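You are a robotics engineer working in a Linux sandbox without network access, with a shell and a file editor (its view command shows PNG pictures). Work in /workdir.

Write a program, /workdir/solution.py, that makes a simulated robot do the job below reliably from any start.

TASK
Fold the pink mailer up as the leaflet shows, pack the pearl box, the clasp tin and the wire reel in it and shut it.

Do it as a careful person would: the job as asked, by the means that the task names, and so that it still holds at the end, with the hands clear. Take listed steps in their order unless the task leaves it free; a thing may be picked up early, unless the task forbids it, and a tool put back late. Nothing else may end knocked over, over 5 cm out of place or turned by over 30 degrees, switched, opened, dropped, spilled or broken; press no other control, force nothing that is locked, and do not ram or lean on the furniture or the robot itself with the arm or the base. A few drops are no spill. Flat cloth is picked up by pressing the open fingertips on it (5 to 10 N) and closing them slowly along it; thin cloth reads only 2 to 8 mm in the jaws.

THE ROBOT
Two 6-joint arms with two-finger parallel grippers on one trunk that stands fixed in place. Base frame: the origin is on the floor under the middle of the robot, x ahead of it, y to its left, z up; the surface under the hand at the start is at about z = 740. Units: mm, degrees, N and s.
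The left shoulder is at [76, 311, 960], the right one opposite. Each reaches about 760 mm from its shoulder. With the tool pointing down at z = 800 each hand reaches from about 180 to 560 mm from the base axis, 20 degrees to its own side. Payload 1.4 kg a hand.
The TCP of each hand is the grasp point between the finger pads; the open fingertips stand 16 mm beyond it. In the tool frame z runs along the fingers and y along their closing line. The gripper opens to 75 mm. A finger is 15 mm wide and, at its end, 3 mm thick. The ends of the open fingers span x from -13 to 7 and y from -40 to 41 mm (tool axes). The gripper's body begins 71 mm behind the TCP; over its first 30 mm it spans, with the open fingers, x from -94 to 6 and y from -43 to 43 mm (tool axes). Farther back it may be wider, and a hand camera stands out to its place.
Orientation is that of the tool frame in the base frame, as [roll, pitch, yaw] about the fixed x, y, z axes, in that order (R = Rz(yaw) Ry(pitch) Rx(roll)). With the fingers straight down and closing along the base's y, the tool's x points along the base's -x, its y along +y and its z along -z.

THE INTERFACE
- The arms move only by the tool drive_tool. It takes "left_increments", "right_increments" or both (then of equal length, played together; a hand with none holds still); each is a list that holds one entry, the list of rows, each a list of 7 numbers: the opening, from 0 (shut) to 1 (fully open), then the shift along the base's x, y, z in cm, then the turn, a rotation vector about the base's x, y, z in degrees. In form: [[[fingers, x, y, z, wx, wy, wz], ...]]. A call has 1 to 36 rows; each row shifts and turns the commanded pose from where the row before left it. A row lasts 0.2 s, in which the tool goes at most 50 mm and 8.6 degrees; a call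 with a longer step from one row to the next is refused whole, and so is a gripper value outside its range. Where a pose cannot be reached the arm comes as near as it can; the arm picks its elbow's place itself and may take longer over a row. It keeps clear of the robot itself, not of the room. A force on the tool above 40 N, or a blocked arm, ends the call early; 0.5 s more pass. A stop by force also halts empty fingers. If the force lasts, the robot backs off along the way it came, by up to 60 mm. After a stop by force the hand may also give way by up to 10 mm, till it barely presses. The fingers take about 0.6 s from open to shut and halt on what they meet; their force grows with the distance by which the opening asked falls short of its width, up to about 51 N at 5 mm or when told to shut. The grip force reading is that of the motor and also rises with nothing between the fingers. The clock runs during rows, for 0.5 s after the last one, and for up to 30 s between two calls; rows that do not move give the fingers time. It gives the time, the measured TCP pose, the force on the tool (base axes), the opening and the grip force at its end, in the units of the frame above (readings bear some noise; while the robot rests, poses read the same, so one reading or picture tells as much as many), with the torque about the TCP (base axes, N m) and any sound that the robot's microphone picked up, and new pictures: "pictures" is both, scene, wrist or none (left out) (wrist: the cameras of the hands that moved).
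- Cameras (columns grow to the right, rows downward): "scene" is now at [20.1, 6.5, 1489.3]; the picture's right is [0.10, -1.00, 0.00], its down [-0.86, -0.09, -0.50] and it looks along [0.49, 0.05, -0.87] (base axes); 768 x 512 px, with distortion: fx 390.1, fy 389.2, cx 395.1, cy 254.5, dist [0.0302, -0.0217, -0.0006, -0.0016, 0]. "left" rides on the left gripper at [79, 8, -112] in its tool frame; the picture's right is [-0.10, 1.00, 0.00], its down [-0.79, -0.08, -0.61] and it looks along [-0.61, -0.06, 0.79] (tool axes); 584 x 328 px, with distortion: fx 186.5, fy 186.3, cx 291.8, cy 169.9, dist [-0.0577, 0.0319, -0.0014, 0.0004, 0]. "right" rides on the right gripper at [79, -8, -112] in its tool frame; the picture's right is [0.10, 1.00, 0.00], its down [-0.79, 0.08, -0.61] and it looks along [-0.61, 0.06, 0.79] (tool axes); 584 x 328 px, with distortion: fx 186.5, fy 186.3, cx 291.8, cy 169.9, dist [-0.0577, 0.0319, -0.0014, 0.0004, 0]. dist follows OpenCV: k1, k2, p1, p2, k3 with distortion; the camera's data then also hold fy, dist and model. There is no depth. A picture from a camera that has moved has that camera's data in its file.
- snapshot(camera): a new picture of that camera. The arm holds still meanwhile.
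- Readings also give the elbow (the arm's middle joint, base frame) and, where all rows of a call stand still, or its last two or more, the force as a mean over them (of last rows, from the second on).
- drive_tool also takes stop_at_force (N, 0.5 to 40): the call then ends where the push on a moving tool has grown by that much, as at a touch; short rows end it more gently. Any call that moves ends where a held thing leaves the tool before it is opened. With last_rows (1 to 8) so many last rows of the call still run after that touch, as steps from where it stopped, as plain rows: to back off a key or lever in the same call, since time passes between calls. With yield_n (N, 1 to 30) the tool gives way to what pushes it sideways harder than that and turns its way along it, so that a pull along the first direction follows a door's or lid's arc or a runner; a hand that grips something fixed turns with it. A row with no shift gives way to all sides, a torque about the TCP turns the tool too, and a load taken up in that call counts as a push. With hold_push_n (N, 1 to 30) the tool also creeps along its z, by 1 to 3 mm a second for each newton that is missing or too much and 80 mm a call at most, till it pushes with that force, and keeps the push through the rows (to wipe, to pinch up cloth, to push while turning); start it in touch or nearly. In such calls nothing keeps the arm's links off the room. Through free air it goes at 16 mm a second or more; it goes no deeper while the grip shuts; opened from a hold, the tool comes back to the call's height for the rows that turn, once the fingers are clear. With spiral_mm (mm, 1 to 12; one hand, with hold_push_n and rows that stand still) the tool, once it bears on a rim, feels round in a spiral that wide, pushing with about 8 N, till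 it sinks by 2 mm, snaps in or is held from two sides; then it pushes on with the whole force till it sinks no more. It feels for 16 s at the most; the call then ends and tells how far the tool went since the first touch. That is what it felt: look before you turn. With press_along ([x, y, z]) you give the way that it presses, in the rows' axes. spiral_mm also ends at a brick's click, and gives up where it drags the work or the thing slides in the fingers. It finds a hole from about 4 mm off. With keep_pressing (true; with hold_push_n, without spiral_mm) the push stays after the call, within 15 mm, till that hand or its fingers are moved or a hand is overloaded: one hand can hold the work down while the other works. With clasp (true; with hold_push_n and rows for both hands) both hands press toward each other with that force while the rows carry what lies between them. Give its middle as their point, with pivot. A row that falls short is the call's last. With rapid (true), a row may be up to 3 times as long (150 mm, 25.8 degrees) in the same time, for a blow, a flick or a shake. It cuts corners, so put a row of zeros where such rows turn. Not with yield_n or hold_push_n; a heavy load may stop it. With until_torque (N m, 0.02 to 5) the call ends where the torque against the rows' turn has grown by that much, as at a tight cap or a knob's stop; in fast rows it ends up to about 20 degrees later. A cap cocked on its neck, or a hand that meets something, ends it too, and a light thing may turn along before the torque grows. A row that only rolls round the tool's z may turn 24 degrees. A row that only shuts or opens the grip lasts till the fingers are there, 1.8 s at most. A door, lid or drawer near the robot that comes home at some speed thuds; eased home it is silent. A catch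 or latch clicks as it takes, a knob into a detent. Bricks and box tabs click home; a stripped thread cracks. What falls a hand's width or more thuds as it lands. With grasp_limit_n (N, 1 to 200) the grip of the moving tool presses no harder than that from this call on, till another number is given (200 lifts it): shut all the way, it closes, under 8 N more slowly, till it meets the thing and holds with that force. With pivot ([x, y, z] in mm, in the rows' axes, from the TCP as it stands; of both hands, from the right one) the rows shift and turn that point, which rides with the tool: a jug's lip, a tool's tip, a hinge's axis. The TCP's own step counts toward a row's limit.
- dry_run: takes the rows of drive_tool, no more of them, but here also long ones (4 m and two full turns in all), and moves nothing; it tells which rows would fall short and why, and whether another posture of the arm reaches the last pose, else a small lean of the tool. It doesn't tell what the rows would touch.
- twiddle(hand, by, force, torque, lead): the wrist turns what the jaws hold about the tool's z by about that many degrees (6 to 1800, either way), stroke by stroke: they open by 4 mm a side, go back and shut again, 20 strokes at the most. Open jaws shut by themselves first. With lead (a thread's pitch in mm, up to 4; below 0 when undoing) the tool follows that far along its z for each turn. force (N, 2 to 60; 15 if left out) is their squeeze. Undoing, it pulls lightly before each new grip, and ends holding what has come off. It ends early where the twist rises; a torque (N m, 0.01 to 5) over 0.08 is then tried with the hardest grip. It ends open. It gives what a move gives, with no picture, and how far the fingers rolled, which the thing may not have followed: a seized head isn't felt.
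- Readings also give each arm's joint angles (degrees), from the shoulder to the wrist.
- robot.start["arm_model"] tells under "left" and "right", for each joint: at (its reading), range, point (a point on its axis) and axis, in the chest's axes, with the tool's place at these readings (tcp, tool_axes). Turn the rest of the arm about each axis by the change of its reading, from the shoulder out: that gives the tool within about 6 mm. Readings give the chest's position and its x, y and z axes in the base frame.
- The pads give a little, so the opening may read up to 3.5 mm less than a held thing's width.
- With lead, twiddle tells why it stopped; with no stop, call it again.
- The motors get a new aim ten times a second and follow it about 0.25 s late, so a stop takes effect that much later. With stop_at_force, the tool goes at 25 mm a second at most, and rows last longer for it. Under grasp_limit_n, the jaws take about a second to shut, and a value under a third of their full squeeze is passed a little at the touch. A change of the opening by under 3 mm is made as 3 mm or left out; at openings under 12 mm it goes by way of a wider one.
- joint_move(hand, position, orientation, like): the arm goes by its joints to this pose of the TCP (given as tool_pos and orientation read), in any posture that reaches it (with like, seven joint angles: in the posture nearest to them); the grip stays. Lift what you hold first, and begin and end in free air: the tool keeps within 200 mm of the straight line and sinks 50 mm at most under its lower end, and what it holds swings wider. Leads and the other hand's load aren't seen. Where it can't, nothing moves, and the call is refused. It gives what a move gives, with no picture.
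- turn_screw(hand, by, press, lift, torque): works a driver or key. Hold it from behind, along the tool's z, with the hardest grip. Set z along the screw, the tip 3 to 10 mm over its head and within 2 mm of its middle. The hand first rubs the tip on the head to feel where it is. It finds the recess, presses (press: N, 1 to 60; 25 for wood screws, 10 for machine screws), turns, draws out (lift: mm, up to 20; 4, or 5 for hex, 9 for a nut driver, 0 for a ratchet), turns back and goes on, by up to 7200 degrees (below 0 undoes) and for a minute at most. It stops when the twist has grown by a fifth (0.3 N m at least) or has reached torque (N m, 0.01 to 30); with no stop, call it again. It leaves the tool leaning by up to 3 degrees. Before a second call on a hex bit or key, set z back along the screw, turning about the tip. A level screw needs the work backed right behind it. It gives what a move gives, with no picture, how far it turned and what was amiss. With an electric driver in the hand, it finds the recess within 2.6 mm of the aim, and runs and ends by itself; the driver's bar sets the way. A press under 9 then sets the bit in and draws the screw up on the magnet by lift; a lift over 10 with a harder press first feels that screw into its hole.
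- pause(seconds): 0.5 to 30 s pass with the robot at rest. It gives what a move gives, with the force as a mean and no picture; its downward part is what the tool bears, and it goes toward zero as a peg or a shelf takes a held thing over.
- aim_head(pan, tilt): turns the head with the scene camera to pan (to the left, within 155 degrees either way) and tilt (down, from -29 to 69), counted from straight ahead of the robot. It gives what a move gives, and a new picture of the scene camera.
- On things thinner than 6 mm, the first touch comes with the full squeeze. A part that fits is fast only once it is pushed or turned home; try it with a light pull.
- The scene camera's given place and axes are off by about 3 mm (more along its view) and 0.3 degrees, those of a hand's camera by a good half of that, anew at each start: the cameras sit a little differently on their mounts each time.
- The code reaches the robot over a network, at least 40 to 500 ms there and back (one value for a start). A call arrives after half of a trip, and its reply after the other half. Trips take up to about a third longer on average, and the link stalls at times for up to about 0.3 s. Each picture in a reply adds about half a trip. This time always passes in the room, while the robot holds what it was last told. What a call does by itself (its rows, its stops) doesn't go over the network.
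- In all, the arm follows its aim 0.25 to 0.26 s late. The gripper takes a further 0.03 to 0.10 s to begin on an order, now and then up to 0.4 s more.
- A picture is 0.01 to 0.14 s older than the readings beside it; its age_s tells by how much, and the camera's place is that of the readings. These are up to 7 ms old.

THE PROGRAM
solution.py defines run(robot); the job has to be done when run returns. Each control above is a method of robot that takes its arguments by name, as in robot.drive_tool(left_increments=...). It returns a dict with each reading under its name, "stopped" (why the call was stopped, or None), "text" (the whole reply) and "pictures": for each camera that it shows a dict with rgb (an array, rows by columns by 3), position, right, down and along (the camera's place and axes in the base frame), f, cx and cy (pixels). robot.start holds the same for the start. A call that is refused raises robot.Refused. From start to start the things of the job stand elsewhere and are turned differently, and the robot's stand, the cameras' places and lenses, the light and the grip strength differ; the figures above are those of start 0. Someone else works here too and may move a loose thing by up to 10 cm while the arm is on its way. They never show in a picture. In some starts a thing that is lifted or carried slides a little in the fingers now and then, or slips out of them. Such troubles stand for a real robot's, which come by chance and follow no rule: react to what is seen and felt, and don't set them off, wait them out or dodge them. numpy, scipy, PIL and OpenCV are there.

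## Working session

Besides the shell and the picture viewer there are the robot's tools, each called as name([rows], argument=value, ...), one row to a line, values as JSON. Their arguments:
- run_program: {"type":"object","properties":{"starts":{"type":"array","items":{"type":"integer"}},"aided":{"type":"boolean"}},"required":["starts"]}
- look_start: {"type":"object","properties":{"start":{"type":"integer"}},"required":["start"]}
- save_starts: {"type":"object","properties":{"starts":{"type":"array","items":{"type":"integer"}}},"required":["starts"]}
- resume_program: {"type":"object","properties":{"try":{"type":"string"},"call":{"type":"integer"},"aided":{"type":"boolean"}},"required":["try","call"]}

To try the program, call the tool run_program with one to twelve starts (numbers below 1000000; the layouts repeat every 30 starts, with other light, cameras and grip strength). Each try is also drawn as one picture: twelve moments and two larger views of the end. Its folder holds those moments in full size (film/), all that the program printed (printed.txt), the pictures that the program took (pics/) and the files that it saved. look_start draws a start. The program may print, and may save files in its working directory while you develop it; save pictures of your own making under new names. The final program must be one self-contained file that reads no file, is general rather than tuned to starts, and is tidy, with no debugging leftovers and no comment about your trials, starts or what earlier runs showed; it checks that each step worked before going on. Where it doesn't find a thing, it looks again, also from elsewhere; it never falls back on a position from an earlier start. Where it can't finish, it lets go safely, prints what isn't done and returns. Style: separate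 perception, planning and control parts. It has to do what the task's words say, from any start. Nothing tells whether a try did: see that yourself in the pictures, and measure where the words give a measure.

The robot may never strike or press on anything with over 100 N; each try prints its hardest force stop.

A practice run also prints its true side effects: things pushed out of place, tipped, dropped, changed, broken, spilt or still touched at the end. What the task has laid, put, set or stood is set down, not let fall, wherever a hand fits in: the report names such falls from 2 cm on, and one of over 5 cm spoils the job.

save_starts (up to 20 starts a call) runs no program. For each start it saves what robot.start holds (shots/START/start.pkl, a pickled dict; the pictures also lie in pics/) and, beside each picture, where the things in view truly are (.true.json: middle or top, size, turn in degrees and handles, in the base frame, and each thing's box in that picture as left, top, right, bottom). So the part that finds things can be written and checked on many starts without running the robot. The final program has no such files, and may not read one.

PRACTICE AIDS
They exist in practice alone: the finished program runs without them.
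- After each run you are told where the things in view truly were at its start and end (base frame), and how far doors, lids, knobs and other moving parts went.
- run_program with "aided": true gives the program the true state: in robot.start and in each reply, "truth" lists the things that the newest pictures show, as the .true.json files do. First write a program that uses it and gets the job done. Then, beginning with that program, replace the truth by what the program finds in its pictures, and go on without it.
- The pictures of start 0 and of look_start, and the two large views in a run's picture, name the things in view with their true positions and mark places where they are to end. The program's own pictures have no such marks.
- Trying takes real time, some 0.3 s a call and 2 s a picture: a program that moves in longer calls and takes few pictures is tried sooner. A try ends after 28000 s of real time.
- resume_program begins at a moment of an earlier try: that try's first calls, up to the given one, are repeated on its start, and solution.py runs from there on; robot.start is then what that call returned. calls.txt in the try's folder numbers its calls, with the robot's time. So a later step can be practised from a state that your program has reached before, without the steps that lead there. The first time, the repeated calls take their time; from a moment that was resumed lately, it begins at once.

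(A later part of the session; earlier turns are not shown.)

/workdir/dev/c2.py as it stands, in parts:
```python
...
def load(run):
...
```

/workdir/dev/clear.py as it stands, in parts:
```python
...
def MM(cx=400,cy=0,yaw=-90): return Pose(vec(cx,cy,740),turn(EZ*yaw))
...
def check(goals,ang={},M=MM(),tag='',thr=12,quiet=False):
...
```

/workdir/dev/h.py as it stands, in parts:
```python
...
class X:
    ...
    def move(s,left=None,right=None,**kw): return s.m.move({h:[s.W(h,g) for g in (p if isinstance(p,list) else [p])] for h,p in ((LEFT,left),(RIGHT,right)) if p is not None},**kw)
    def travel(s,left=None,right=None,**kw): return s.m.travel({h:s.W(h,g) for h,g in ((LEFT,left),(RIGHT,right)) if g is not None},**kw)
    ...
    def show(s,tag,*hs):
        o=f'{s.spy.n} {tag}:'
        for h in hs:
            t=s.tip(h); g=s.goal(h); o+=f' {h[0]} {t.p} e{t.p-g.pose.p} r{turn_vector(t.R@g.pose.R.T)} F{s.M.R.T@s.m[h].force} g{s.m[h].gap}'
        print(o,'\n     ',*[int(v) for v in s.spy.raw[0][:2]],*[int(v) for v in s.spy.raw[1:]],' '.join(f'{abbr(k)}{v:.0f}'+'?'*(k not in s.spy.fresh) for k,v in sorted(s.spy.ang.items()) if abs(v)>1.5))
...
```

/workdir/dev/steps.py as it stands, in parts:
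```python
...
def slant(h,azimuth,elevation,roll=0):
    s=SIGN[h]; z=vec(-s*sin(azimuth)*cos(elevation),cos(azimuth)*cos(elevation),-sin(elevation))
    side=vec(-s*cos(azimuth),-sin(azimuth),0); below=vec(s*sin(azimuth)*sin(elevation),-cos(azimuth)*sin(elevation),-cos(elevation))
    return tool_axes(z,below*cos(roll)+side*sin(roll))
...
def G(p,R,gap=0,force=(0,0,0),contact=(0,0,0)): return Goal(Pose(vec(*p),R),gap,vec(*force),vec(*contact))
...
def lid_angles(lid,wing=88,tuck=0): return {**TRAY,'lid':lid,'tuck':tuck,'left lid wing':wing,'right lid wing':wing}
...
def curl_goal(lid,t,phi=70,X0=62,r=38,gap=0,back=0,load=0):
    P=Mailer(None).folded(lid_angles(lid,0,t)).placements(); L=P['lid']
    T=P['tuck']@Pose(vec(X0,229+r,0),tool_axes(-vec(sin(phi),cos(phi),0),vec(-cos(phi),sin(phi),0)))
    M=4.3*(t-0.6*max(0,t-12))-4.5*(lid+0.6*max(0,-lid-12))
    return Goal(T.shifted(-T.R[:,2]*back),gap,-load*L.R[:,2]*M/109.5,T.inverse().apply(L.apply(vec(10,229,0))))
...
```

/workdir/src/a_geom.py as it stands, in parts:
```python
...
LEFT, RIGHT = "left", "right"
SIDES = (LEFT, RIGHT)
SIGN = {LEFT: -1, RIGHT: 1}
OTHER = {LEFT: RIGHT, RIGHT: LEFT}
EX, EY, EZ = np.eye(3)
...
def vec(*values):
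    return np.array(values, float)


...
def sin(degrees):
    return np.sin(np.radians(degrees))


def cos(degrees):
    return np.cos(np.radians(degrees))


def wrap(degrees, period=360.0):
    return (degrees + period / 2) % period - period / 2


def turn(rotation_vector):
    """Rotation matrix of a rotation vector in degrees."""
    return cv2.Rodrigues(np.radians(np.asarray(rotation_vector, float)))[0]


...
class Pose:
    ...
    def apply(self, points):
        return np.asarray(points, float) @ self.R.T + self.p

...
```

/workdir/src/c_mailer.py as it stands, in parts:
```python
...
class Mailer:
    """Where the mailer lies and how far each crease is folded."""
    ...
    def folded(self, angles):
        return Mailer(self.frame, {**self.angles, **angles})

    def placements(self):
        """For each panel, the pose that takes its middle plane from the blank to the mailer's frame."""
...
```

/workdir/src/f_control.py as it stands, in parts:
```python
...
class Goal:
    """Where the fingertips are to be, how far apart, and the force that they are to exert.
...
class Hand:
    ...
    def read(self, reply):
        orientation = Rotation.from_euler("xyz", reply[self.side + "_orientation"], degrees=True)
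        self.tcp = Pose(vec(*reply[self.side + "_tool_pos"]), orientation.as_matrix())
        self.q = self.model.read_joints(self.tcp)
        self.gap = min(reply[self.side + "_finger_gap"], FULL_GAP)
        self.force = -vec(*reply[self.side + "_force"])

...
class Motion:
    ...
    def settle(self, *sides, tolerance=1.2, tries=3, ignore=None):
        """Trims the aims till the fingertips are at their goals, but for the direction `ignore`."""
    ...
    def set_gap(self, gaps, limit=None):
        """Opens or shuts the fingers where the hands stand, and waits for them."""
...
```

```bash
cd /workdir; python3 - <<'E'
import pickle,glob,json
L=pickle.load(open('runs/069_start8/log.pkl','rb'))
r=[e for e in L if e['call']=='snapshot'][2]['r']
t=r['truth']
print(type(t))
t=t['things'] if isinstance(t,dict) else t
for x in t: print(json.dumps(x)[:420])
print(r['pictures']['scene'].keys())
print(r['text'])
E
cat dev/clear.py | head -80
```

```text
<class 'list'>
{"name": "pink mailer", "centre": [436.0, -6.0, 741.0], "size": [196.0, 113.0, 3.0], "yaw": -88.0, "tilt": 0, "foot_top_z": [740.0, 743.0]}
{"name": "pearl box", "centre": [666.0, 266.0, 748.0], "size": [70.0, 46.0, 16.0], "yaw": 91.0, "tilt": 0, "foot_top_z": [740.0, 756.0]}
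{"name": "pink mailer inside", "top": [440.0, -5.0, 743.0], "size": [152.0, 86.0], "yaw": -88.0}
{"name": "clasp tin", "centre": [424.0, 268.0, 748.0], "size": [44.0, 43.0, 16.0], "yaw": 147.0, "tilt": 0, "foot_top_z": [740.0, 756.0]}
{"name": "wire reel", "centre": [491.0, -398.0, 748.0], "size": [48.0, 48.0, 16.0], "yaw": 29.0, "tilt": 0, "foot_top_z": [740.0, 756.0]}
{"name": "pink mailer left wall top", "centre": [433.0, 89.0, 805.0], "moves": "turns", "axis": [1.0, 0.04, 0.0], "pivot": [433.0, 93.0, 804.0], "now": 81.2, "shut_open": [90.0, 0.0]}
{"name": "pink mailer left inner wall", "centre": [433.0, 86.0, 775.0], "handles": [[433.0, 86.0, 751.0]], "moves": "turns", "axis": [1.0, 0.04, 0.0], "pivot": [433.0, 86.0, 806.0], "now": 99.2, "shut_open": [90.0, 0.0]}
{"name": "pink mailer left outer wall", "centre": [433.0, 93.0, 773.0], "moves": "turns", "axis": [1.0, 0.04, 0.0], "pivot": [433.0, 93.0, 741.0], "now": 89.8, "shut_open": [90.0, 0.0]}
{"name": "pink mailer right lid wing", "centre": [499.0, -114.0, 860.0], "handles": [[501.0, -136.0, 871.0]], "moves": "turns", "axis": [-0.05, 0.0, -1.0], "pivot": [498.0, -90.0, 858.0], "now": -1.0, "shut_open": [90.0, 0.0]}
{"name": "pink mailer front wall", "centre": [380.0, -8.0, 773.0], "moves": "turns", "axis": [-0.04, 1.0, 0.0], "pivot": [380.0, -8.0, 741.0], "now": 89.4, "shut_open": [90.0, 0.0]}
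{"name": "pink mailer left lid wing", "centre": [490.0, 107.0, 860.0], "handles": [[489.0, 130.0, 871.0]], "moves": "turns", "axis": [0.05, 0.0, 1.0], "pivot": [491.0, 84.0, 858.0], "now": 1.3, "shut_open": [90.0, 0.0]}
{"name": "pink mailer right wall top", "centre": [440.0, -101.0, 805.0], "moves": "turns", "axis": [-1.0, -0.04, 0.0], "pivot": [440.0, -104.0, 805.0], "now": 80.6, "shut_open": [90.0, 0.0]}
{"name": "pink mailer back wall", "centre": [492.0, -3.0, 773.0], "moves": "turns", "axis": [0.04, -1.0, 0.0], "pivot": [493.0, -3.0, 741.0], "now": 90.8, "shut_open": [90.0, 0.0]}
{"name": "pink mailer tuck flap", "centre": [470.0, -4.0, 920.0], "handles": [[451.0, -5.0, 925.0]], "moves": "turns", "axis": [0.04, -1.0, 0.0], "pivot": [498.0, -3.0, 914.0], "now": 79.6, "shut_open": [90.0, 0.0]}
{"name": "pink mailer lid", "centre": [495.0, -3.0, 859.0], "moves": "turns", "axis": [0.04, -1.0, 0.0], "pivot": [492.0, -3.0, 804.0], "now": -3.7, "shut_open": [90.0, 0.0]}
{"name": "pink mailer right outer wall", "centre": [440.0, -104.0, 773.0], "moves": "turns", "axis": [-1.0, -0.04, 0.0], "pivot": [440.0, -104.0, 742.0], "now": 89.6, "shut_open": [90.0, 0.0]}
dict_keys(['position', 'right', 'down', 'along', 'f', 'cx', 'cy', 'fy', 'dist', 'model', 'age_s', 'rgb'])
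taken
# offline clearance checker
exec(''.join(open('/workdir/src/'+f).read() for f in ('a_geom.py','b_arm.py','c_mailer.py','f_control.py')))
np.set_printoptions(precision=0, suppress=True, linewidth=200)
exec(open('/workdir/dev/steps.py').read())
def MM(cx=400,cy=0,yaw=-90): return Pose(vec(cx,cy,740),turn(EZ*yaw))
def _box(x,y,z,st=9):
    g=[np.linspace(a,b,max(2,int((b-a)/st)+2)) for a,b in (x,y,z)]
    P=np.stack(np.meshgrid(*g),-1).reshape(-1,3); m=np.zeros(len(P),bool)
    for k,(a,b) in enumerate((x,y,z)): m|=(P[:,k]==a)|(P[:,k]==b)
    return P[m]
def _cyl(a,b,r,st=12):
    a=vec(*a);b=vec(*b);d=unit(b-a);u=unit(np.cross(d,vec(.3,.5,.81)));v=np.cross(d,u)
    return np.array([a+(b-a)*t+r*(u*cos(p)+v*sin(p)) for t in np.linspace(0,1,int(np.linalg.norm(b-a)/st)+2) for p in np.linspace(0,360,max(4,int(6.3*r/st)),endpoint=False)])
import functools
@functools.lru_cache(None)
def hand_parts(h,gap):
    def fing(ds):
        F=[]
        for d in ds:
            th=3+d*0.17
            for x in np.linspace(-5-0.95*d,4,int(d/7)+3):
                for y in (0,th):
                    F+=[(x,gap/2+y,-d),(x,-gap/2-y,-d)]
        return np.array(F)
    cy=-8*SIGN[h]
    return dict(tip=fing([0,4,8]),finger=fing(np.linspace(16,87,13)),body=_box((-97,3),(-43,43),(-117,-87)),motor=_cyl((-47,0,-117),(-47,0,-215),31),
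                cam=np.vstack([_box((62,92),(cy-13,cy+13),(-150,-124)),_cyl((-20,0,-150),(70,cy,-138),5)]))
def hand_pts(h,g,M):
    m=ArmModel(h); w=M@g.pose; q=m.joints(w); pts=m.chain(q)[0]; Mi=M.inverse()
    P={k:g.pose.apply(v) for k,v in hand_parts(h,g.gap).items()}
    P['wrist']=Mi.apply(_cyl(pts[4]+0.35*(pts[4]-pts[3]),pts[3]+0.4*(pts[3]-pts[4]),36)); P['fore']=Mi.apply(_cyl(pts[3],pts[3]+0.8*(pts[2]-pts[3]),36,18))
    ax=m.chain(q)[1][4]*-SIGN[h]
    P['j5']=Mi.apply(_cyl(pts[4]+ax*30,pts[4]+ax*100,31))
    return P,q
def pdist(P,name,pose):
    L=pose.inverse().apply(P); O=PANELS[name].outline[:,:2]; A=O; B=np.roll(O,-1,0); E=B-A; D=L[:,None,:2]-A
    t=np.clip((D*E).sum(-1)/(E*E).sum(-1),0,1); d=np.linalg.norm(D-t[...,None]*E,axis=-1).min(1)
    ins=(((A[:,1]>L[:,1:2])!=(B[:,1]>L[:,1:2]))&(L[:,:1]<A[:,0]+(L[:,1:2]-A[:,1])*E[:,0]/(E[:,1]+1e-9))).sum(1)%2==1
    d[ins]=0; r=np.hypot(d,L[:,2]).min()-1.5
    z=L[ins,2]
    if len(z) and z.min()<0<z.max() and r<5: r=-min(-z.min(),z.max())
    return r
def check(goals,ang={},M=MM(),tag='',thr=12,quiet=False):
    from scipy.spatial import cKDTree
    pl=Mailer(M).folded(ang).placements(); H={}; out=[]; o=''
    OL={n:pl[n].apply(PANELS[n].outline) for n in PANELS}; lo={n:v.min(0) for n,v in OL.items()}; hi={n:v.max(0) for n,v in OL.items()}
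    for h,g in goals.items():
        H[h],q=hand_pts(h,g,M); m=ArmModel(h); w=g.seen_from(M); d=1.06*m.wind_up(q,w.force,w.pose.apply(w.contact))
        mg=min(m.margin(w.pose),(q+d-JOINT_LOW).min(),(JOINT_HIGH-q-d).min(),q[2]-35)
        o+=f' {h[0]} q{q} mg{mg:.0f} wind{np.linalg.norm(m.read_tcp(q).p-m.read_tcp(q+d).p):.0f}'; out.append((mg+5,h[0]+'.joint'))
        for k,P in H[h].items():
            if k=='tip': continue
            lo_,hi_=P.min(0),P.max(0)
            if k!='finger': out.append((P[:,2].min(),f'{h[0]}.{k}-table'))
            W=M.apply(P); out.append((np.hypot(np.maximum(W[:,0]-156,0),np.maximum(abs(W[:,2]-886)-7,0)).min(),f'{h[0]}.{k}-plate'))
            for n in PANELS:
                if ((lo[n]-hi_)>35).any() or ((lo_-hi[n])>35).any(): continue
                if k=='finger' and pl[n].apply(PANELS[n].outline)[:,2].max()<4: continue
                out.append((pdist(P,n,pl[n])+(5 if k=='finger' else 0),f'{h[0]}.{k}-{n}'))
    if len(H)==2:
        T={k:cKDTree(v) for k,v in H[RIGHT].items()}
        for a,P in H[LEFT].items():
            for b in T: out.append((T[b].query(P)[0].min()-10,f'{a}-{b}'))
    for h,g in goals.items():
        w=M@g.pose; out.append(((w.apply(vec(76,0,-127))[0]-170)/2,h[0]+'.camx')); mm=ArmModel(h); out.append(((mm.chain(mm.joints(w))[0][4][0]-175)/2,h[0]+'.wx'))
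    out.sort()
    if not quiet: print(tag,o,'|',', '.join(f'{n} {d:.0f}' for d,n in out if d<thr and 'joint' not in n))
    return out
import itertools
def best(cands,f,n=5):
    res=[]
    for c in cands:
        o=sorted(sum(f(*c),[])); res.append((o[0][0],c,o[:3]))
    for r in sorted(res,key=lambda r:-r[0])[:n]: print(r[1],[(round(a),b) for a,b in r[2]])

def optimise(f,x0,sig,n=250,cap=25,seed=0,lo=None,hi=None):
    rng=np.random.default_rng(seed); x=np.array(x0,float); sig=np.array(sig,float)
    def sc(x):
        o=sorted(sum(f(*x),[])); d=np.minimum([a for a,b in o[:40]],cap); return -3*np.log(np.exp(-d/3).sum()),o
    b,o=sc(x)
```

```bash
cd /workdir; cat > dev/lay.py <<'E'
exec(open('/workdir/dev/clear.py').read())
import json,glob,pickle
LAY={}
for s in range(30):
    f=glob.glob(f'/workdir/shots/{s}/pics/*scene*.true.json')[0]; t=json.load(open(f)); t=t['things'] if isinstance(t,dict) else t
    LAY[s]={x['name']:x for x in t}
E
python3 - <<'E'
exec(open('/workdir/dev/lay.py').read())
names=set()
for s,d in LAY.items():
    o=f'{s:2d}'
    for n in ('pink mailer','pearl box','clasp tin','wire reel'):
        x=d.get(n)
        if not x: o+=f' | {n} -'; continue
        c=x['centre']; base=vec(60,300 if c[1]>0 else -300); r=np.linalg.norm(vec(*c[:2])-base); hd=np.degrees(np.arctan2(*(vec(*c[:2])-base)[::-1]))
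        o+=f' | {c[0]:4.0f} {c[1]:4.0f} {x["yaw"]:4.0f}'+(f' r{r:3.0f}' if n!='pink mailer' else '')+(f' rel{wrap(x["yaw"]-hd,180):4.0f}' if n=='pearl box' else '')
    print(o); names|={n for n in d if not n.startswith('pink')}
print(names)
E
```

```text
 0 |  439  -56 -143 |  451  373 -125 r398 rel  44 |  552  259  -92 r494 |  483 -372  -82 r429
 1 |  311  -32 -104 |  287  280  -44 r228 rel -39 |  491  281  100 r431 |  413 -388  118 r364
 2 |  440 -151   79 |  343  224   34 r293 rel  49 |  603  267 -155 r544 |  497 -429  131 r456
 3 |  360   81 -101 |  483  364   34 r428 rel  25 |  375  389 -152 r327 |  511 -336  -61 r452
 4 |  412  240  -83 |  485  560   31 r498 rel  -0 |  618  470   13 r583 |  597  -83  -99 r579
 5 |  428   72 -102 |  369  349 -110 r313 rel  61 |  556  449  139 r518 |  525 -235  157 r470
 6 |  442  131  -94 |  610  354   77 r553 rel  71 |  655  447  164 r613 |  646 -354   41 r588
 7 |  490   75 -165 |  447  506   77 r438 rel  49 |  643  252   59 r585 |  436 -293   53 r376
 8 |  394  -21  -88 |  666  266   91 r607 rel -86 |  423  296  148 r363 |  491 -398   29 r442
 9 |  456  -15   61 |  421  261   63 r363 rel  69 |  632  221  170 r577 |  372 -323 -161 r313
10 |  480  -68   39 |  454  230  -20 r400 rel -10 |  325  265   69 r267 |  497 -289  167 r437
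11 |  335  -54 -119 |  406  259   15 r348 rel  22 |  287  359 -175 r235 |  379 -328 -107 r320
12 |  453    6  -57 |  408  301  171 r348 rel  -9 |  447  446  176 r414 |  376 -349  133 r320
13 |  415   95 -101 |  334  420  -74 r299 rel  82 |  538  354   47 r481 |  614 -211  -33 r561
14 |  481   78  -67 |  530  351  139 r473 rel -47 |  686  318  132 r626 |  553 -277   21 r494
15 |  456  -76  -89 |  487  252 -167 r430 rel  19 |  580  187   98 r532 |  545 -350   32 r488
16 |  535   64   75 |  430  474   97 r409 rel  72 |  644  459   14 r605 |  543 -274 -130 r484
17 |  317  115 -115 |  322  391  169 r277 rel -30 |  519  353  -19 r462 |  263 -182  151 r235
18 |  462  139  -73 |  505  459  -12 r473 rel -32 |  645  379 -179 r590 |  630  -77  177 r612
19 |  495  124 -179 |  552  452 -154 r515 rel   9 |  415  384   44 r365 |  554 -263 -123 r495
20 |  439  -25  -62 |  438  298  172 r378 rel  -8 |  599  336  -29 r540 |  419 -265  108 r361
21 |  466  149  164 |  557  383   42 r504 rel  33 |  337  443   98 r312 |  317 -226   48 r267
22 |  427   71 -114 |  433  429   96 r395 rel  77 |  325  268   35 r267 |  470 -259 -128 r412
23 |  462   33 -136 |  612  365  -67 r556 rel -74 |  452  272  104 r393 |  447 -290 -135 r387
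24 |  461  -42 -125 |  341  184  -98 r304 rel -76 |  598  325 -156 r539 |  487 -345  100 r429
25 |  511  191   33 |  383  567  -57 r419 rel  83 |  539  522   67 r528 |  467 -198  155 r420
26 |  384   91 -101 |  293  481 -104 r295 rel  38 |  301  369  -86 r251 |  452 -239  -92 r397
27 |  449  -20  -85 |  375  267   97 r317 rel -77 |  408  431  -54 r372 |  524 -398  -23 r474
28 |  327   26  -67 |  367  294   52 r307 rel  53 |  391  425   -2 r354 |  443 -224  -56 r390
29 |  473   31  -65 |  410  314  -34 r350 rel -36 |  635  306   80 r575 |  630 -265  -48 r571
{'wire reel', 'pearl box', 'clasp tin'}
```

View /workdir/start0/pics/000_scene.png

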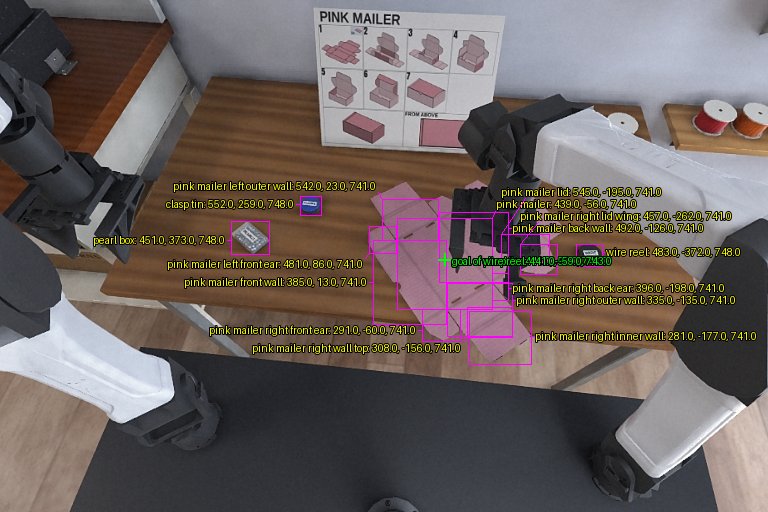

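```bash
cd /workdir; cat >> dev/steps.py <<'E'
def front_grip(h,X=38,z=40,el=55,gap=0,back=0,press=0):
    R=slant(h,90,el,0); return Goal(Pose(vec(SIGN[h]*X,-57,z)-R[:,2]*back,R),gap,-EZ*press)
def take_front(x,h,press=9):
    x.travel(**{h:front_grip(h,gap=36,back=70)}); x.move(**{h:front_grip(h,gap=36)}); x.m.settle(h)
    x.m.set_gap({h:0},limit=200); g=front_grip(h,press=press); x.move(**{h:g},keep_trim=True); x.held=(h,g,[]); x.show('front',h)
def leave_front(x,h):
    x.move(**{h:[front_grip(h),front_grip(h,gap=36)]},rest=2); x.move(**{h:front_grip(h,gap=36,back=70)}); x.held=None
def fold_wing_goal(h,b,lid=0,d=38,a=66,el=30,az=92,load=1,wide=None,lift=0):
    s=SIGN[h]; L=Mailer(None).folded(lid_angles(lid)).placements()['lid']
    n=vec(-s*sin(b),0,cos(b)); p=vec(s*(87+d*cos(b)),119.5+a,d*sin(b))-n*(lift+np.interp(b,(0,90,120),(5,3,1.5)))
    gap=wide or np.interp(b,(90,105,120,180),(58,p[2]+10,p[2]+2,p[2]+1.5))
    p[2]-=np.interp(b,(80,110),(1.5,0))
    N=(20+1.33*b)/d*(b>0); F=vec(-s*N*np.interp(b,(0,30,90,120,150),(0,0.7,1,0.75,0.4)),0,N*max(0,cos(b))*0.7)
    R=slant(h,az,el,0); up=R[:,1]*np.sign(-R[1,1])
    return Goal(Pose(L.apply(p)-up*gap/2,R),gap,load*(L.R@F-EZ*0.3*N),vec(0,gap/2*np.sign(-R[1,1]),0))
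E
python3 - <<'E'
exec(open('/workdir/dev/clear.py').read())
M=MM(425,0)
A=lid_angles(0,0,0)
print('pack')
for az,el in ((0,55),(0,60),(10,60)): check({LEFT:G((0,6,7),slant(LEFT,az,el,0),56)},A,M,f'pearl {az} {el}')
for h in SIDES:
  for az,el,lean in ((90,75,0),(80,72,0),(70,70,0),(60,68,0),(45,66,0),(90,75,8)):
    check({h:G((SIGN[h]*48,0,7),turn(EX*lean)@slant(h,az,el,0),58)},A,M,f'disc {az} {el} {lean}')
print('curl')
for s in (0,0.3,0.6,1): check({LEFT:front_grip(LEFT,press=9),RIGHT:curl_goal(-33*s,138*s)},lid_angles(-33*s,0,138*s),M,f'{s}')
for L,t in ((-14,84),(0,76)): check({LEFT:front_grip(LEFT,press=9),RIGHT:curl_goal(L,t)},lid_angles(L,0,t),M,f'{L}')
print('wings')
for h in SIDES:
  for b in (-15,0,45,90,110,130,148):
    A=lid_angles(0,0,80); A[h+' lid wing']=b
    if h==LEFT: A['right lid wing']=88
    g=fold_wing_goal(h,b)
    check({OTHER[h]:front_grip(OTHER[h],press=9),h:g},A,M,f'{h} {b} gap{g.gap:.0f}')
E
```

```text
pack
pearl 0 55  l q[ 44.  44. 100.  10. 114.  39.] mg64 wind0 | 
pearl 0 60  l q[ 43.  45.  95.  17. 110.  39.] mg60 wind0 | 
pearl 10 60  l q[ 42.  44.  98.  12. 105.  29.] mg63 wind0 | l.body-lid 6
disc 90 75 0  l q[ 34.  48.  87.  37.  78. -55.] mg51 wind0 | l.j5-tuck -36, l.j5-lid 1
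disc 80 72 0  l q[ 34.  46.  91.  30.  77. -45.] mg56 wind0 | l.j5-tuck -34, l.j5-lid 4, l.body-lid 5, l.finger-lid 8
disc 70 70 0  l q[ 33.  44.  95.  25.  78. -35.] mg60 wind0 | l.j5-tuck -29, l.body-lid -1, l.finger-lid 4, l.finger-left inner wall 8, l.finger-left wall top 8, l.j5-lid 9
disc 60 68 0  l q[ 33.  42.  99.  19.  80. -25.] mg64 wind0 | l.j5-tuck -22, l.body-lid -5, l.finger-left wall top -2, l.finger-lid 1, l.finger-left inner wall 3, l.finger-left back ear 7, l.finger-left outer wall 9, l.finger-front wall 11
disc 45 66 0  l q[ 34.  40. 103.  13.  85. -10.] mg68 wind0 | l.finger-left wall top -23, l.j5-tuck -11, l.body-lid -7, l.finger-left inner wall -3, l.finger-lid 1, l.finger-left outer wall 4, l.finger-left back ear 4, l.finger-front wall 10
disc 90 75 8  l q[ 36.  43.  97.  24.  83. -54.] mg62 wind0 | l.j5-tuck -7, l.finger-front wall 10
disc 90 75 0  r q[ 34.  48.  87.  37.  78. -55.] mg51 wind0 | r.j5-tuck -36, r.j5-lid -0
disc 80 72 0  r q[ 34.  46.  91.  30.  77. -45.] mg56 wind0 | r.j5-tuck -34, r.j5-lid 4, r.body-lid 5, r.finger-lid 8
disc 70 70 0  r q[ 33.  44.  95.  25.  78. -35.] mg60 wind0 | r.j5-tuck -29, r.body-lid -1, r.finger-lid 4, r.finger-right inner wall 8, r.finger-right wall top 8, r.j5-lid 9
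disc 60 68 0  r q[ 33.  42.  99.  19.  80. -25.] mg64 wind0 | r.j5-tuck -22, r.body-lid -5, r.finger-right wall top -2, r.finger-lid 1, r.finger-right inner wall 3, r.finger-right back ear 7, r.finger-right outer wall 9, r.finger-front wall 11
disc 45 66 0  r q[ 34.  40. 103.  13.  85. -10.] mg68 wind0 | r.finger-right wall top -23, r.j5-tuck -10, r.body-lid -7, r.finger-right inner wall -3, r.finger-lid 1, r.finger-right outer wall 4, r.finger-right back ear 4, r.finger-front wall 10
disc 90 75 8  r q[ 36.  43.  97.  24.  83. -54.] mg62 wind0 | r.j5-tuck -7, r.finger-front wall 10
curl
0  l q[ 33.  29. 116.  15.  61. -52.] mg58 wind44 r q[  7.  40.  92.  31.  21. 110.] mg8 wind0 | l.finger-front wall -1, r.finger-tuck -1
0.3  l q[ 33.  29. 116.  15.  61. -52.] mg58 wind44 r q[  7.  36. 107.  -6.  24. 105.] mg13 wind0 | l.finger-front wall -1, r.finger-tuck -1
0.6  l q[ 33.  29. 116.  15.  61. -52.] mg58 wind44 r q[  7.  41. 114. -44.  26.  98.] mg20 wind0 | l.finger-front wall -1, r.finger-tuck -1
1  l q[ 33.  29. 116.  15.  61. -52.] mg58 wind44 r q[  7.  60. 107. -87.  27.  87.] mg1 wind0 | l.finger-front wall -1, r.finger-tuck -1, r.finger-right lid wing 4
-14  l q[ 33.  29. 116.  15.  61. -52.] mg58 wind44 r q[  7.  41. 119. -53.  27.  96.] mg22 wind0 | l.finger-front wall -1, r.finger-tuck -1
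0  l q[ 33.  29. 116.  15.  61. -52.] mg58 wind44 r q[  8.  39. 127. -64.  28.  95.] mg23 wind0 | l.finger-front wall -1, r.finger-tuck -1
wings
left -15 gap58  r q[ 33.  29. 116.  15.  61. -52.] mg58 wind44 l q[  5.  50.  65.  58.  30. -83.] mg28 wind0 | r.finger-front wall -1, l.finger-left lid wing 3
left 0 gap58  r q[ 33.  29. 116.  15.  61. -52.] mg58 wind44 l q[  5.  48.  70.  57.  30. -84.] mg28 wind0 | r.finger-front wall -1, l.finger-left lid wing 4
left 45 gap58  r q[ 33.  29. 116.  15.  61. -52.] mg58 wind44 l q[  7.  41.  83.  49.  30. -81.] mg27 wind10 | r.finger-front wall -1, l.finger-left lid wing 7
left 90 gap58  r q[ 33.  29. 116.  15.  61. -52.] mg58 wind44 l q[ 10.  37.  89.  40.  31. -73.] mg27 wind12 | r.finger-front wall -1, l.finger-left lid wing 10
left 110 gap44  r q[ 33.  29. 116.  15.  61. -52.] mg58 wind44 l q[ 12.  35.  92.  35.  32. -70.] mg28 wind12 | l.finger-lid -9, r.finger-front wall -1, l.finger-tuck 7, l.finger-left lid wing 9
left 130 gap32  r q[ 33.  29. 116.  15.  61. -52.] mg58 wind44 l q[ 14.  36.  92.  33.  32. -67.] mg29 wind10 | l.finger-tuck -32, l.finger-left lid wing -15, l.finger-lid -6, r.finger-front wall -1
left 148 gap23  r q[ 33.  29. 116.  15.  61. -52.] mg58 wind44 l q[ 15.  37.  91.  32.  32. -65.] mg30 wind8 | l.finger-tuck -38, l.finger-left lid wing -16, l.finger-lid -7, r.finger-front wall -1
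right -15 gap58  l q[ 33.  29. 116.  15.  61. -52.] mg58 wind44 r q[  5.  50.  65.  58.  30. -83.] mg28 wind0 | l.finger-front wall -1, r.finger-right lid wing 3
right 0 gap58  l q[ 33.  29. 116.  15.  61. -52.] mg58 wind44 r q[  5.  48.  70.  57.  30. -84.] mg28 wind0 | l.finger-front wall -1, r.finger-right lid wing 4
right 45 gap58  l q[ 33.  29. 116.  15.  61. -52.] mg58 wind44 r q[  7.  41.  83.  49.  30. -81.] mg27 wind10 | l.finger-front wall -1, r.finger-right lid wing 7
right 90 gap58  l q[ 33.  29. 116.  15.  61. -52.] mg58 wind44 r q[ 10.  37.  89.  40.  31. -73.] mg27 wind12 | l.finger-front wall -1, r.finger-right lid wing 10
right 110 gap44  l q[ 33.  29. 116.  15.  61. -52.] mg58 wind44 r q[ 12.  35.  92.  35.  32. -70.] mg28 wind12 | r.finger-lid -9, l.finger-front wall -1, r.finger-tuck 7, r.finger-right lid wing 9
right 130 gap32  l q[ 33.  29. 116.  15.  61. -52.] mg58 wind44 r q[ 14.  36.  92.  33.  32. -67.] mg29 wind10 | r.finger-tuck -32, r.finger-right lid wing -15, r.finger-lid -6, l.finger-front wall -1
right 148 gap23  l q[ 33.  29. 116.  15.  61. -52.] mg58 wind44 r q[ 15.  37.  91.  32.  32. -65.] mg30 wind8 | r.finger-tuck -38, r.finger-right lid wing -16, r.finger-lid -7, l.finger-front wall -1
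```

```bash
cd /workdir; python3 - <<'E'
exec(open('/workdir/dev/clear.py').read())
M=MM(425,0)
h=RIGHT
for az,el,a in ((90,15,58),(86,12,58),(84,8,58),(88,18,52),(80,10,58)):
  print(az,el,a)
  for b in (-15,45,90,130,148):
    A=lid_angles(0,0,80); A[h+' lid wing']=b
    g=fold_wing_goal(h,b,az=az,el=el,a=a,d=34)
    check({h:g},A,M,f'{h} {b} gap{g.gap:.0f}')
A=lid_angles(0,0,0)
for az,el,lean,Y in ((90,75,12,0),(90,70,12,0),(90,72,14,0),(95,72,12,-4),(90,78,15,0)):
    check({h:G((SIGN[h]*48,Y,7),turn(EX*lean)@slant(h,az,el,0),58)},A,M,f'disc {az} {el} {lean}')
for az,el in ((0,55),(-10,58),(-20,58)): check({h:G((50,4,7),slant(h,az,el,0),56)},A,M,f'disc front {az} {el}')
E
```

```text
90 15 58
right -15 gap58  r q[  2.  51.  75.  45.  15. -81.] mg13 wind0 | r.finger-right lid wing 2
right 45 gap58  r q[  3.  43.  90.  36.  15. -78.] mg13 wind10 | r.finger-right lid wing 11
right 90 gap58  r q[  6.  39.  98.  20.  16. -67.] mg14 wind11 | 
right 130 gap29  r q[ 10.  37. 104.   7.  18. -56.] mg16 wind11 | r.finger-right lid wing -7, r.finger-lid -4
right 148 gap21  r q[ 11.  38. 103.   5.  18. -54.] mg16 wind10 | r.finger-right lid wing -10, r.finger-lid -4, r.finger-tuck 7
86 12 58
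right -15 gap58  r q[  2.  46.  88.  21.  13. -65.] mg11 wind0 | r.finger-right lid wing 3
right 45 gap58  r q[  2.  39. 101.  12.  14. -62.] mg11 wind11 | r.finger-right lid wing 11
right 90 gap58  r q[  6.  36. 109.  -4.  15. -51.] mg13 wind11 | 
right 130 gap29  r q[  9.  35. 113. -16.  18. -41.] mg16 wind11 | r.finger-lid -1, r.finger-right lid wing -1
right 148 gap21  r q[ 10.  36. 112. -18.  19. -39.] mg17 wind11 | r.finger-right lid wing -8, r.finger-lid -2, r.finger-tuck 11
84 8 58
right -15 gap58  r q[  1.  45.  97.  -2.  11. -49.] mg9 wind0 | r.finger-right lid wing 4
right 45 gap58  r q[  2.  39. 109. -11.  11. -46.] mg8 wind11 | r.finger-right lid wing 12
right 90 gap58  r q[  5.  37. 115. -26.  14. -36.] mg11 wind11 | 
right 130 gap29  r q[  9.  37. 119. -37.  17. -28.] mg15 wind12 | r.finger-lid -1, r.finger-right lid wing 2
right 148 gap21  r q[ 10.  38. 117. -38.  18. -26.] mg16 wind11 | r.finger-right lid wing -6, r.finger-lid -1
88 18 52
right -15 gap58  r q[  3.  48.  80.  37.  19. -75.] mg17 wind0 | r.finger-right lid wing 2
right 45 gap58  r q[  4.  41.  94.  28.  19. -72.] mg16 wind11 | r.finger-right lid wing 10
right 90 gap58  r q[  7.  37. 101.  15.  20. -63.] mg17 wind12 | 
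right 130 gap29  r q[ 11.  36. 106.   5.  22. -54.] mg19 wind11 | r.finger-right lid wing -7, r.finger-lid -3
right 148 gap21  r q[ 11.  36. 105.   3.  22. -52.] mg20 wind10 | r.finger-right lid wing -10, r.finger-lid -4, r.finger-tuck 8
80 10 58
right -15 gap58  r q[  1.  42. 103. -13.  15. -41.] mg13 wind0 | r.finger-right lid wing 4
right 45 gap58  r q[  2.  36. 114. -20.  15. -39.] mg12 wind12 | r.finger-right lid wing 10
right 90 gap58  r q[  5.  35. 119. -31.  18. -32.] mg16 wind12 | 
right 130 gap29  r q[  9.  35. 122. -39.  22. -26.] mg19 wind12 | r.finger-lid 1, r.finger-right lid wing 3
right 148 gap21  r q[ 10.  36. 121. -39.  23. -25.] mg21 wind12 | r.finger-right lid wing -5, r.finger-lid 1
disc 90 75 12  r q[ 38.  41. 102.  18.  85. -53.] mg65 wind0 | r.finger-front wall 5, r.j5-tuck 6
disc 90 70 12  r q[ 36.  39. 106.  13.  81. -55.] mg63 wind0 | r.finger-front wall 5, r.j5-tuck 5, r.body-front wall 11
disc 90 72 14  r q[ 37.  39. 107.  12.  84. -54.] mg64 wind0 | r.finger-front wall 3, r.body-front wall 10
disc 95 72 12  r q[ 37.  39. 105.  17.  82. -59.] mg59 wind0 | r.finger-front wall 3, r.j5-tuck 8
disc 90 78 15  r q[ 39.  41. 103.  17.  90. -52.] mg66 wind0 | r.finger-front wall 3
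disc front 0 55  r q[ 39.  38. 112.   2. 111.  34.] mg63 wind0 | r.finger-right wall top -21, r.finger-right inner wall 4, r.finger-right front ear 6, r.finger-right outer wall 8, r.body-right inner wall 10, r.body-right wall top 10, r.body-right outer wall 12, r.finger-right back ear 12, r.body-right front ear 12
disc front -10 58  r q[ 40.  40. 105.  13. 114.  45.] mg64 wind0 | r.finger-right inner wall 5, r.finger-right wall top 6, r.finger-right back ear 10, r.finger-right outer wall 12
disc front -20 58  r q[ 40.  42. 101.  20. 117.  56.] mg61 wind0 | r.finger-right inner wall 4, r.finger-right wall top 6, r.body-lid 7, r.finger-right outer wall 11, r.finger-right back ear 11, r.finger-front wall 12
```

```bash
cd /workdir; python3 - <<'E'
import cv2,numpy as np,glob
fs=sorted(glob.glob('runs/069_start8/pics/*scene.png'))
ims=[]
for f in (fs[0],fs[5],fs[7],fs[9]):
    im=cv2.imread(f)[100:380,200:620]; im=cv2.resize(im,None,fx=1.9,fy=1.9,interpolation=cv2.INTER_CUBIC); ims.append((255*(im/255.)**0.6).astype(np.uint8))
cv2.imwrite('pics/t.png',np.vstack([np.hstack(ims[:2]),np.hstack(ims[2:])]))
E
```

```text
(no output)
```

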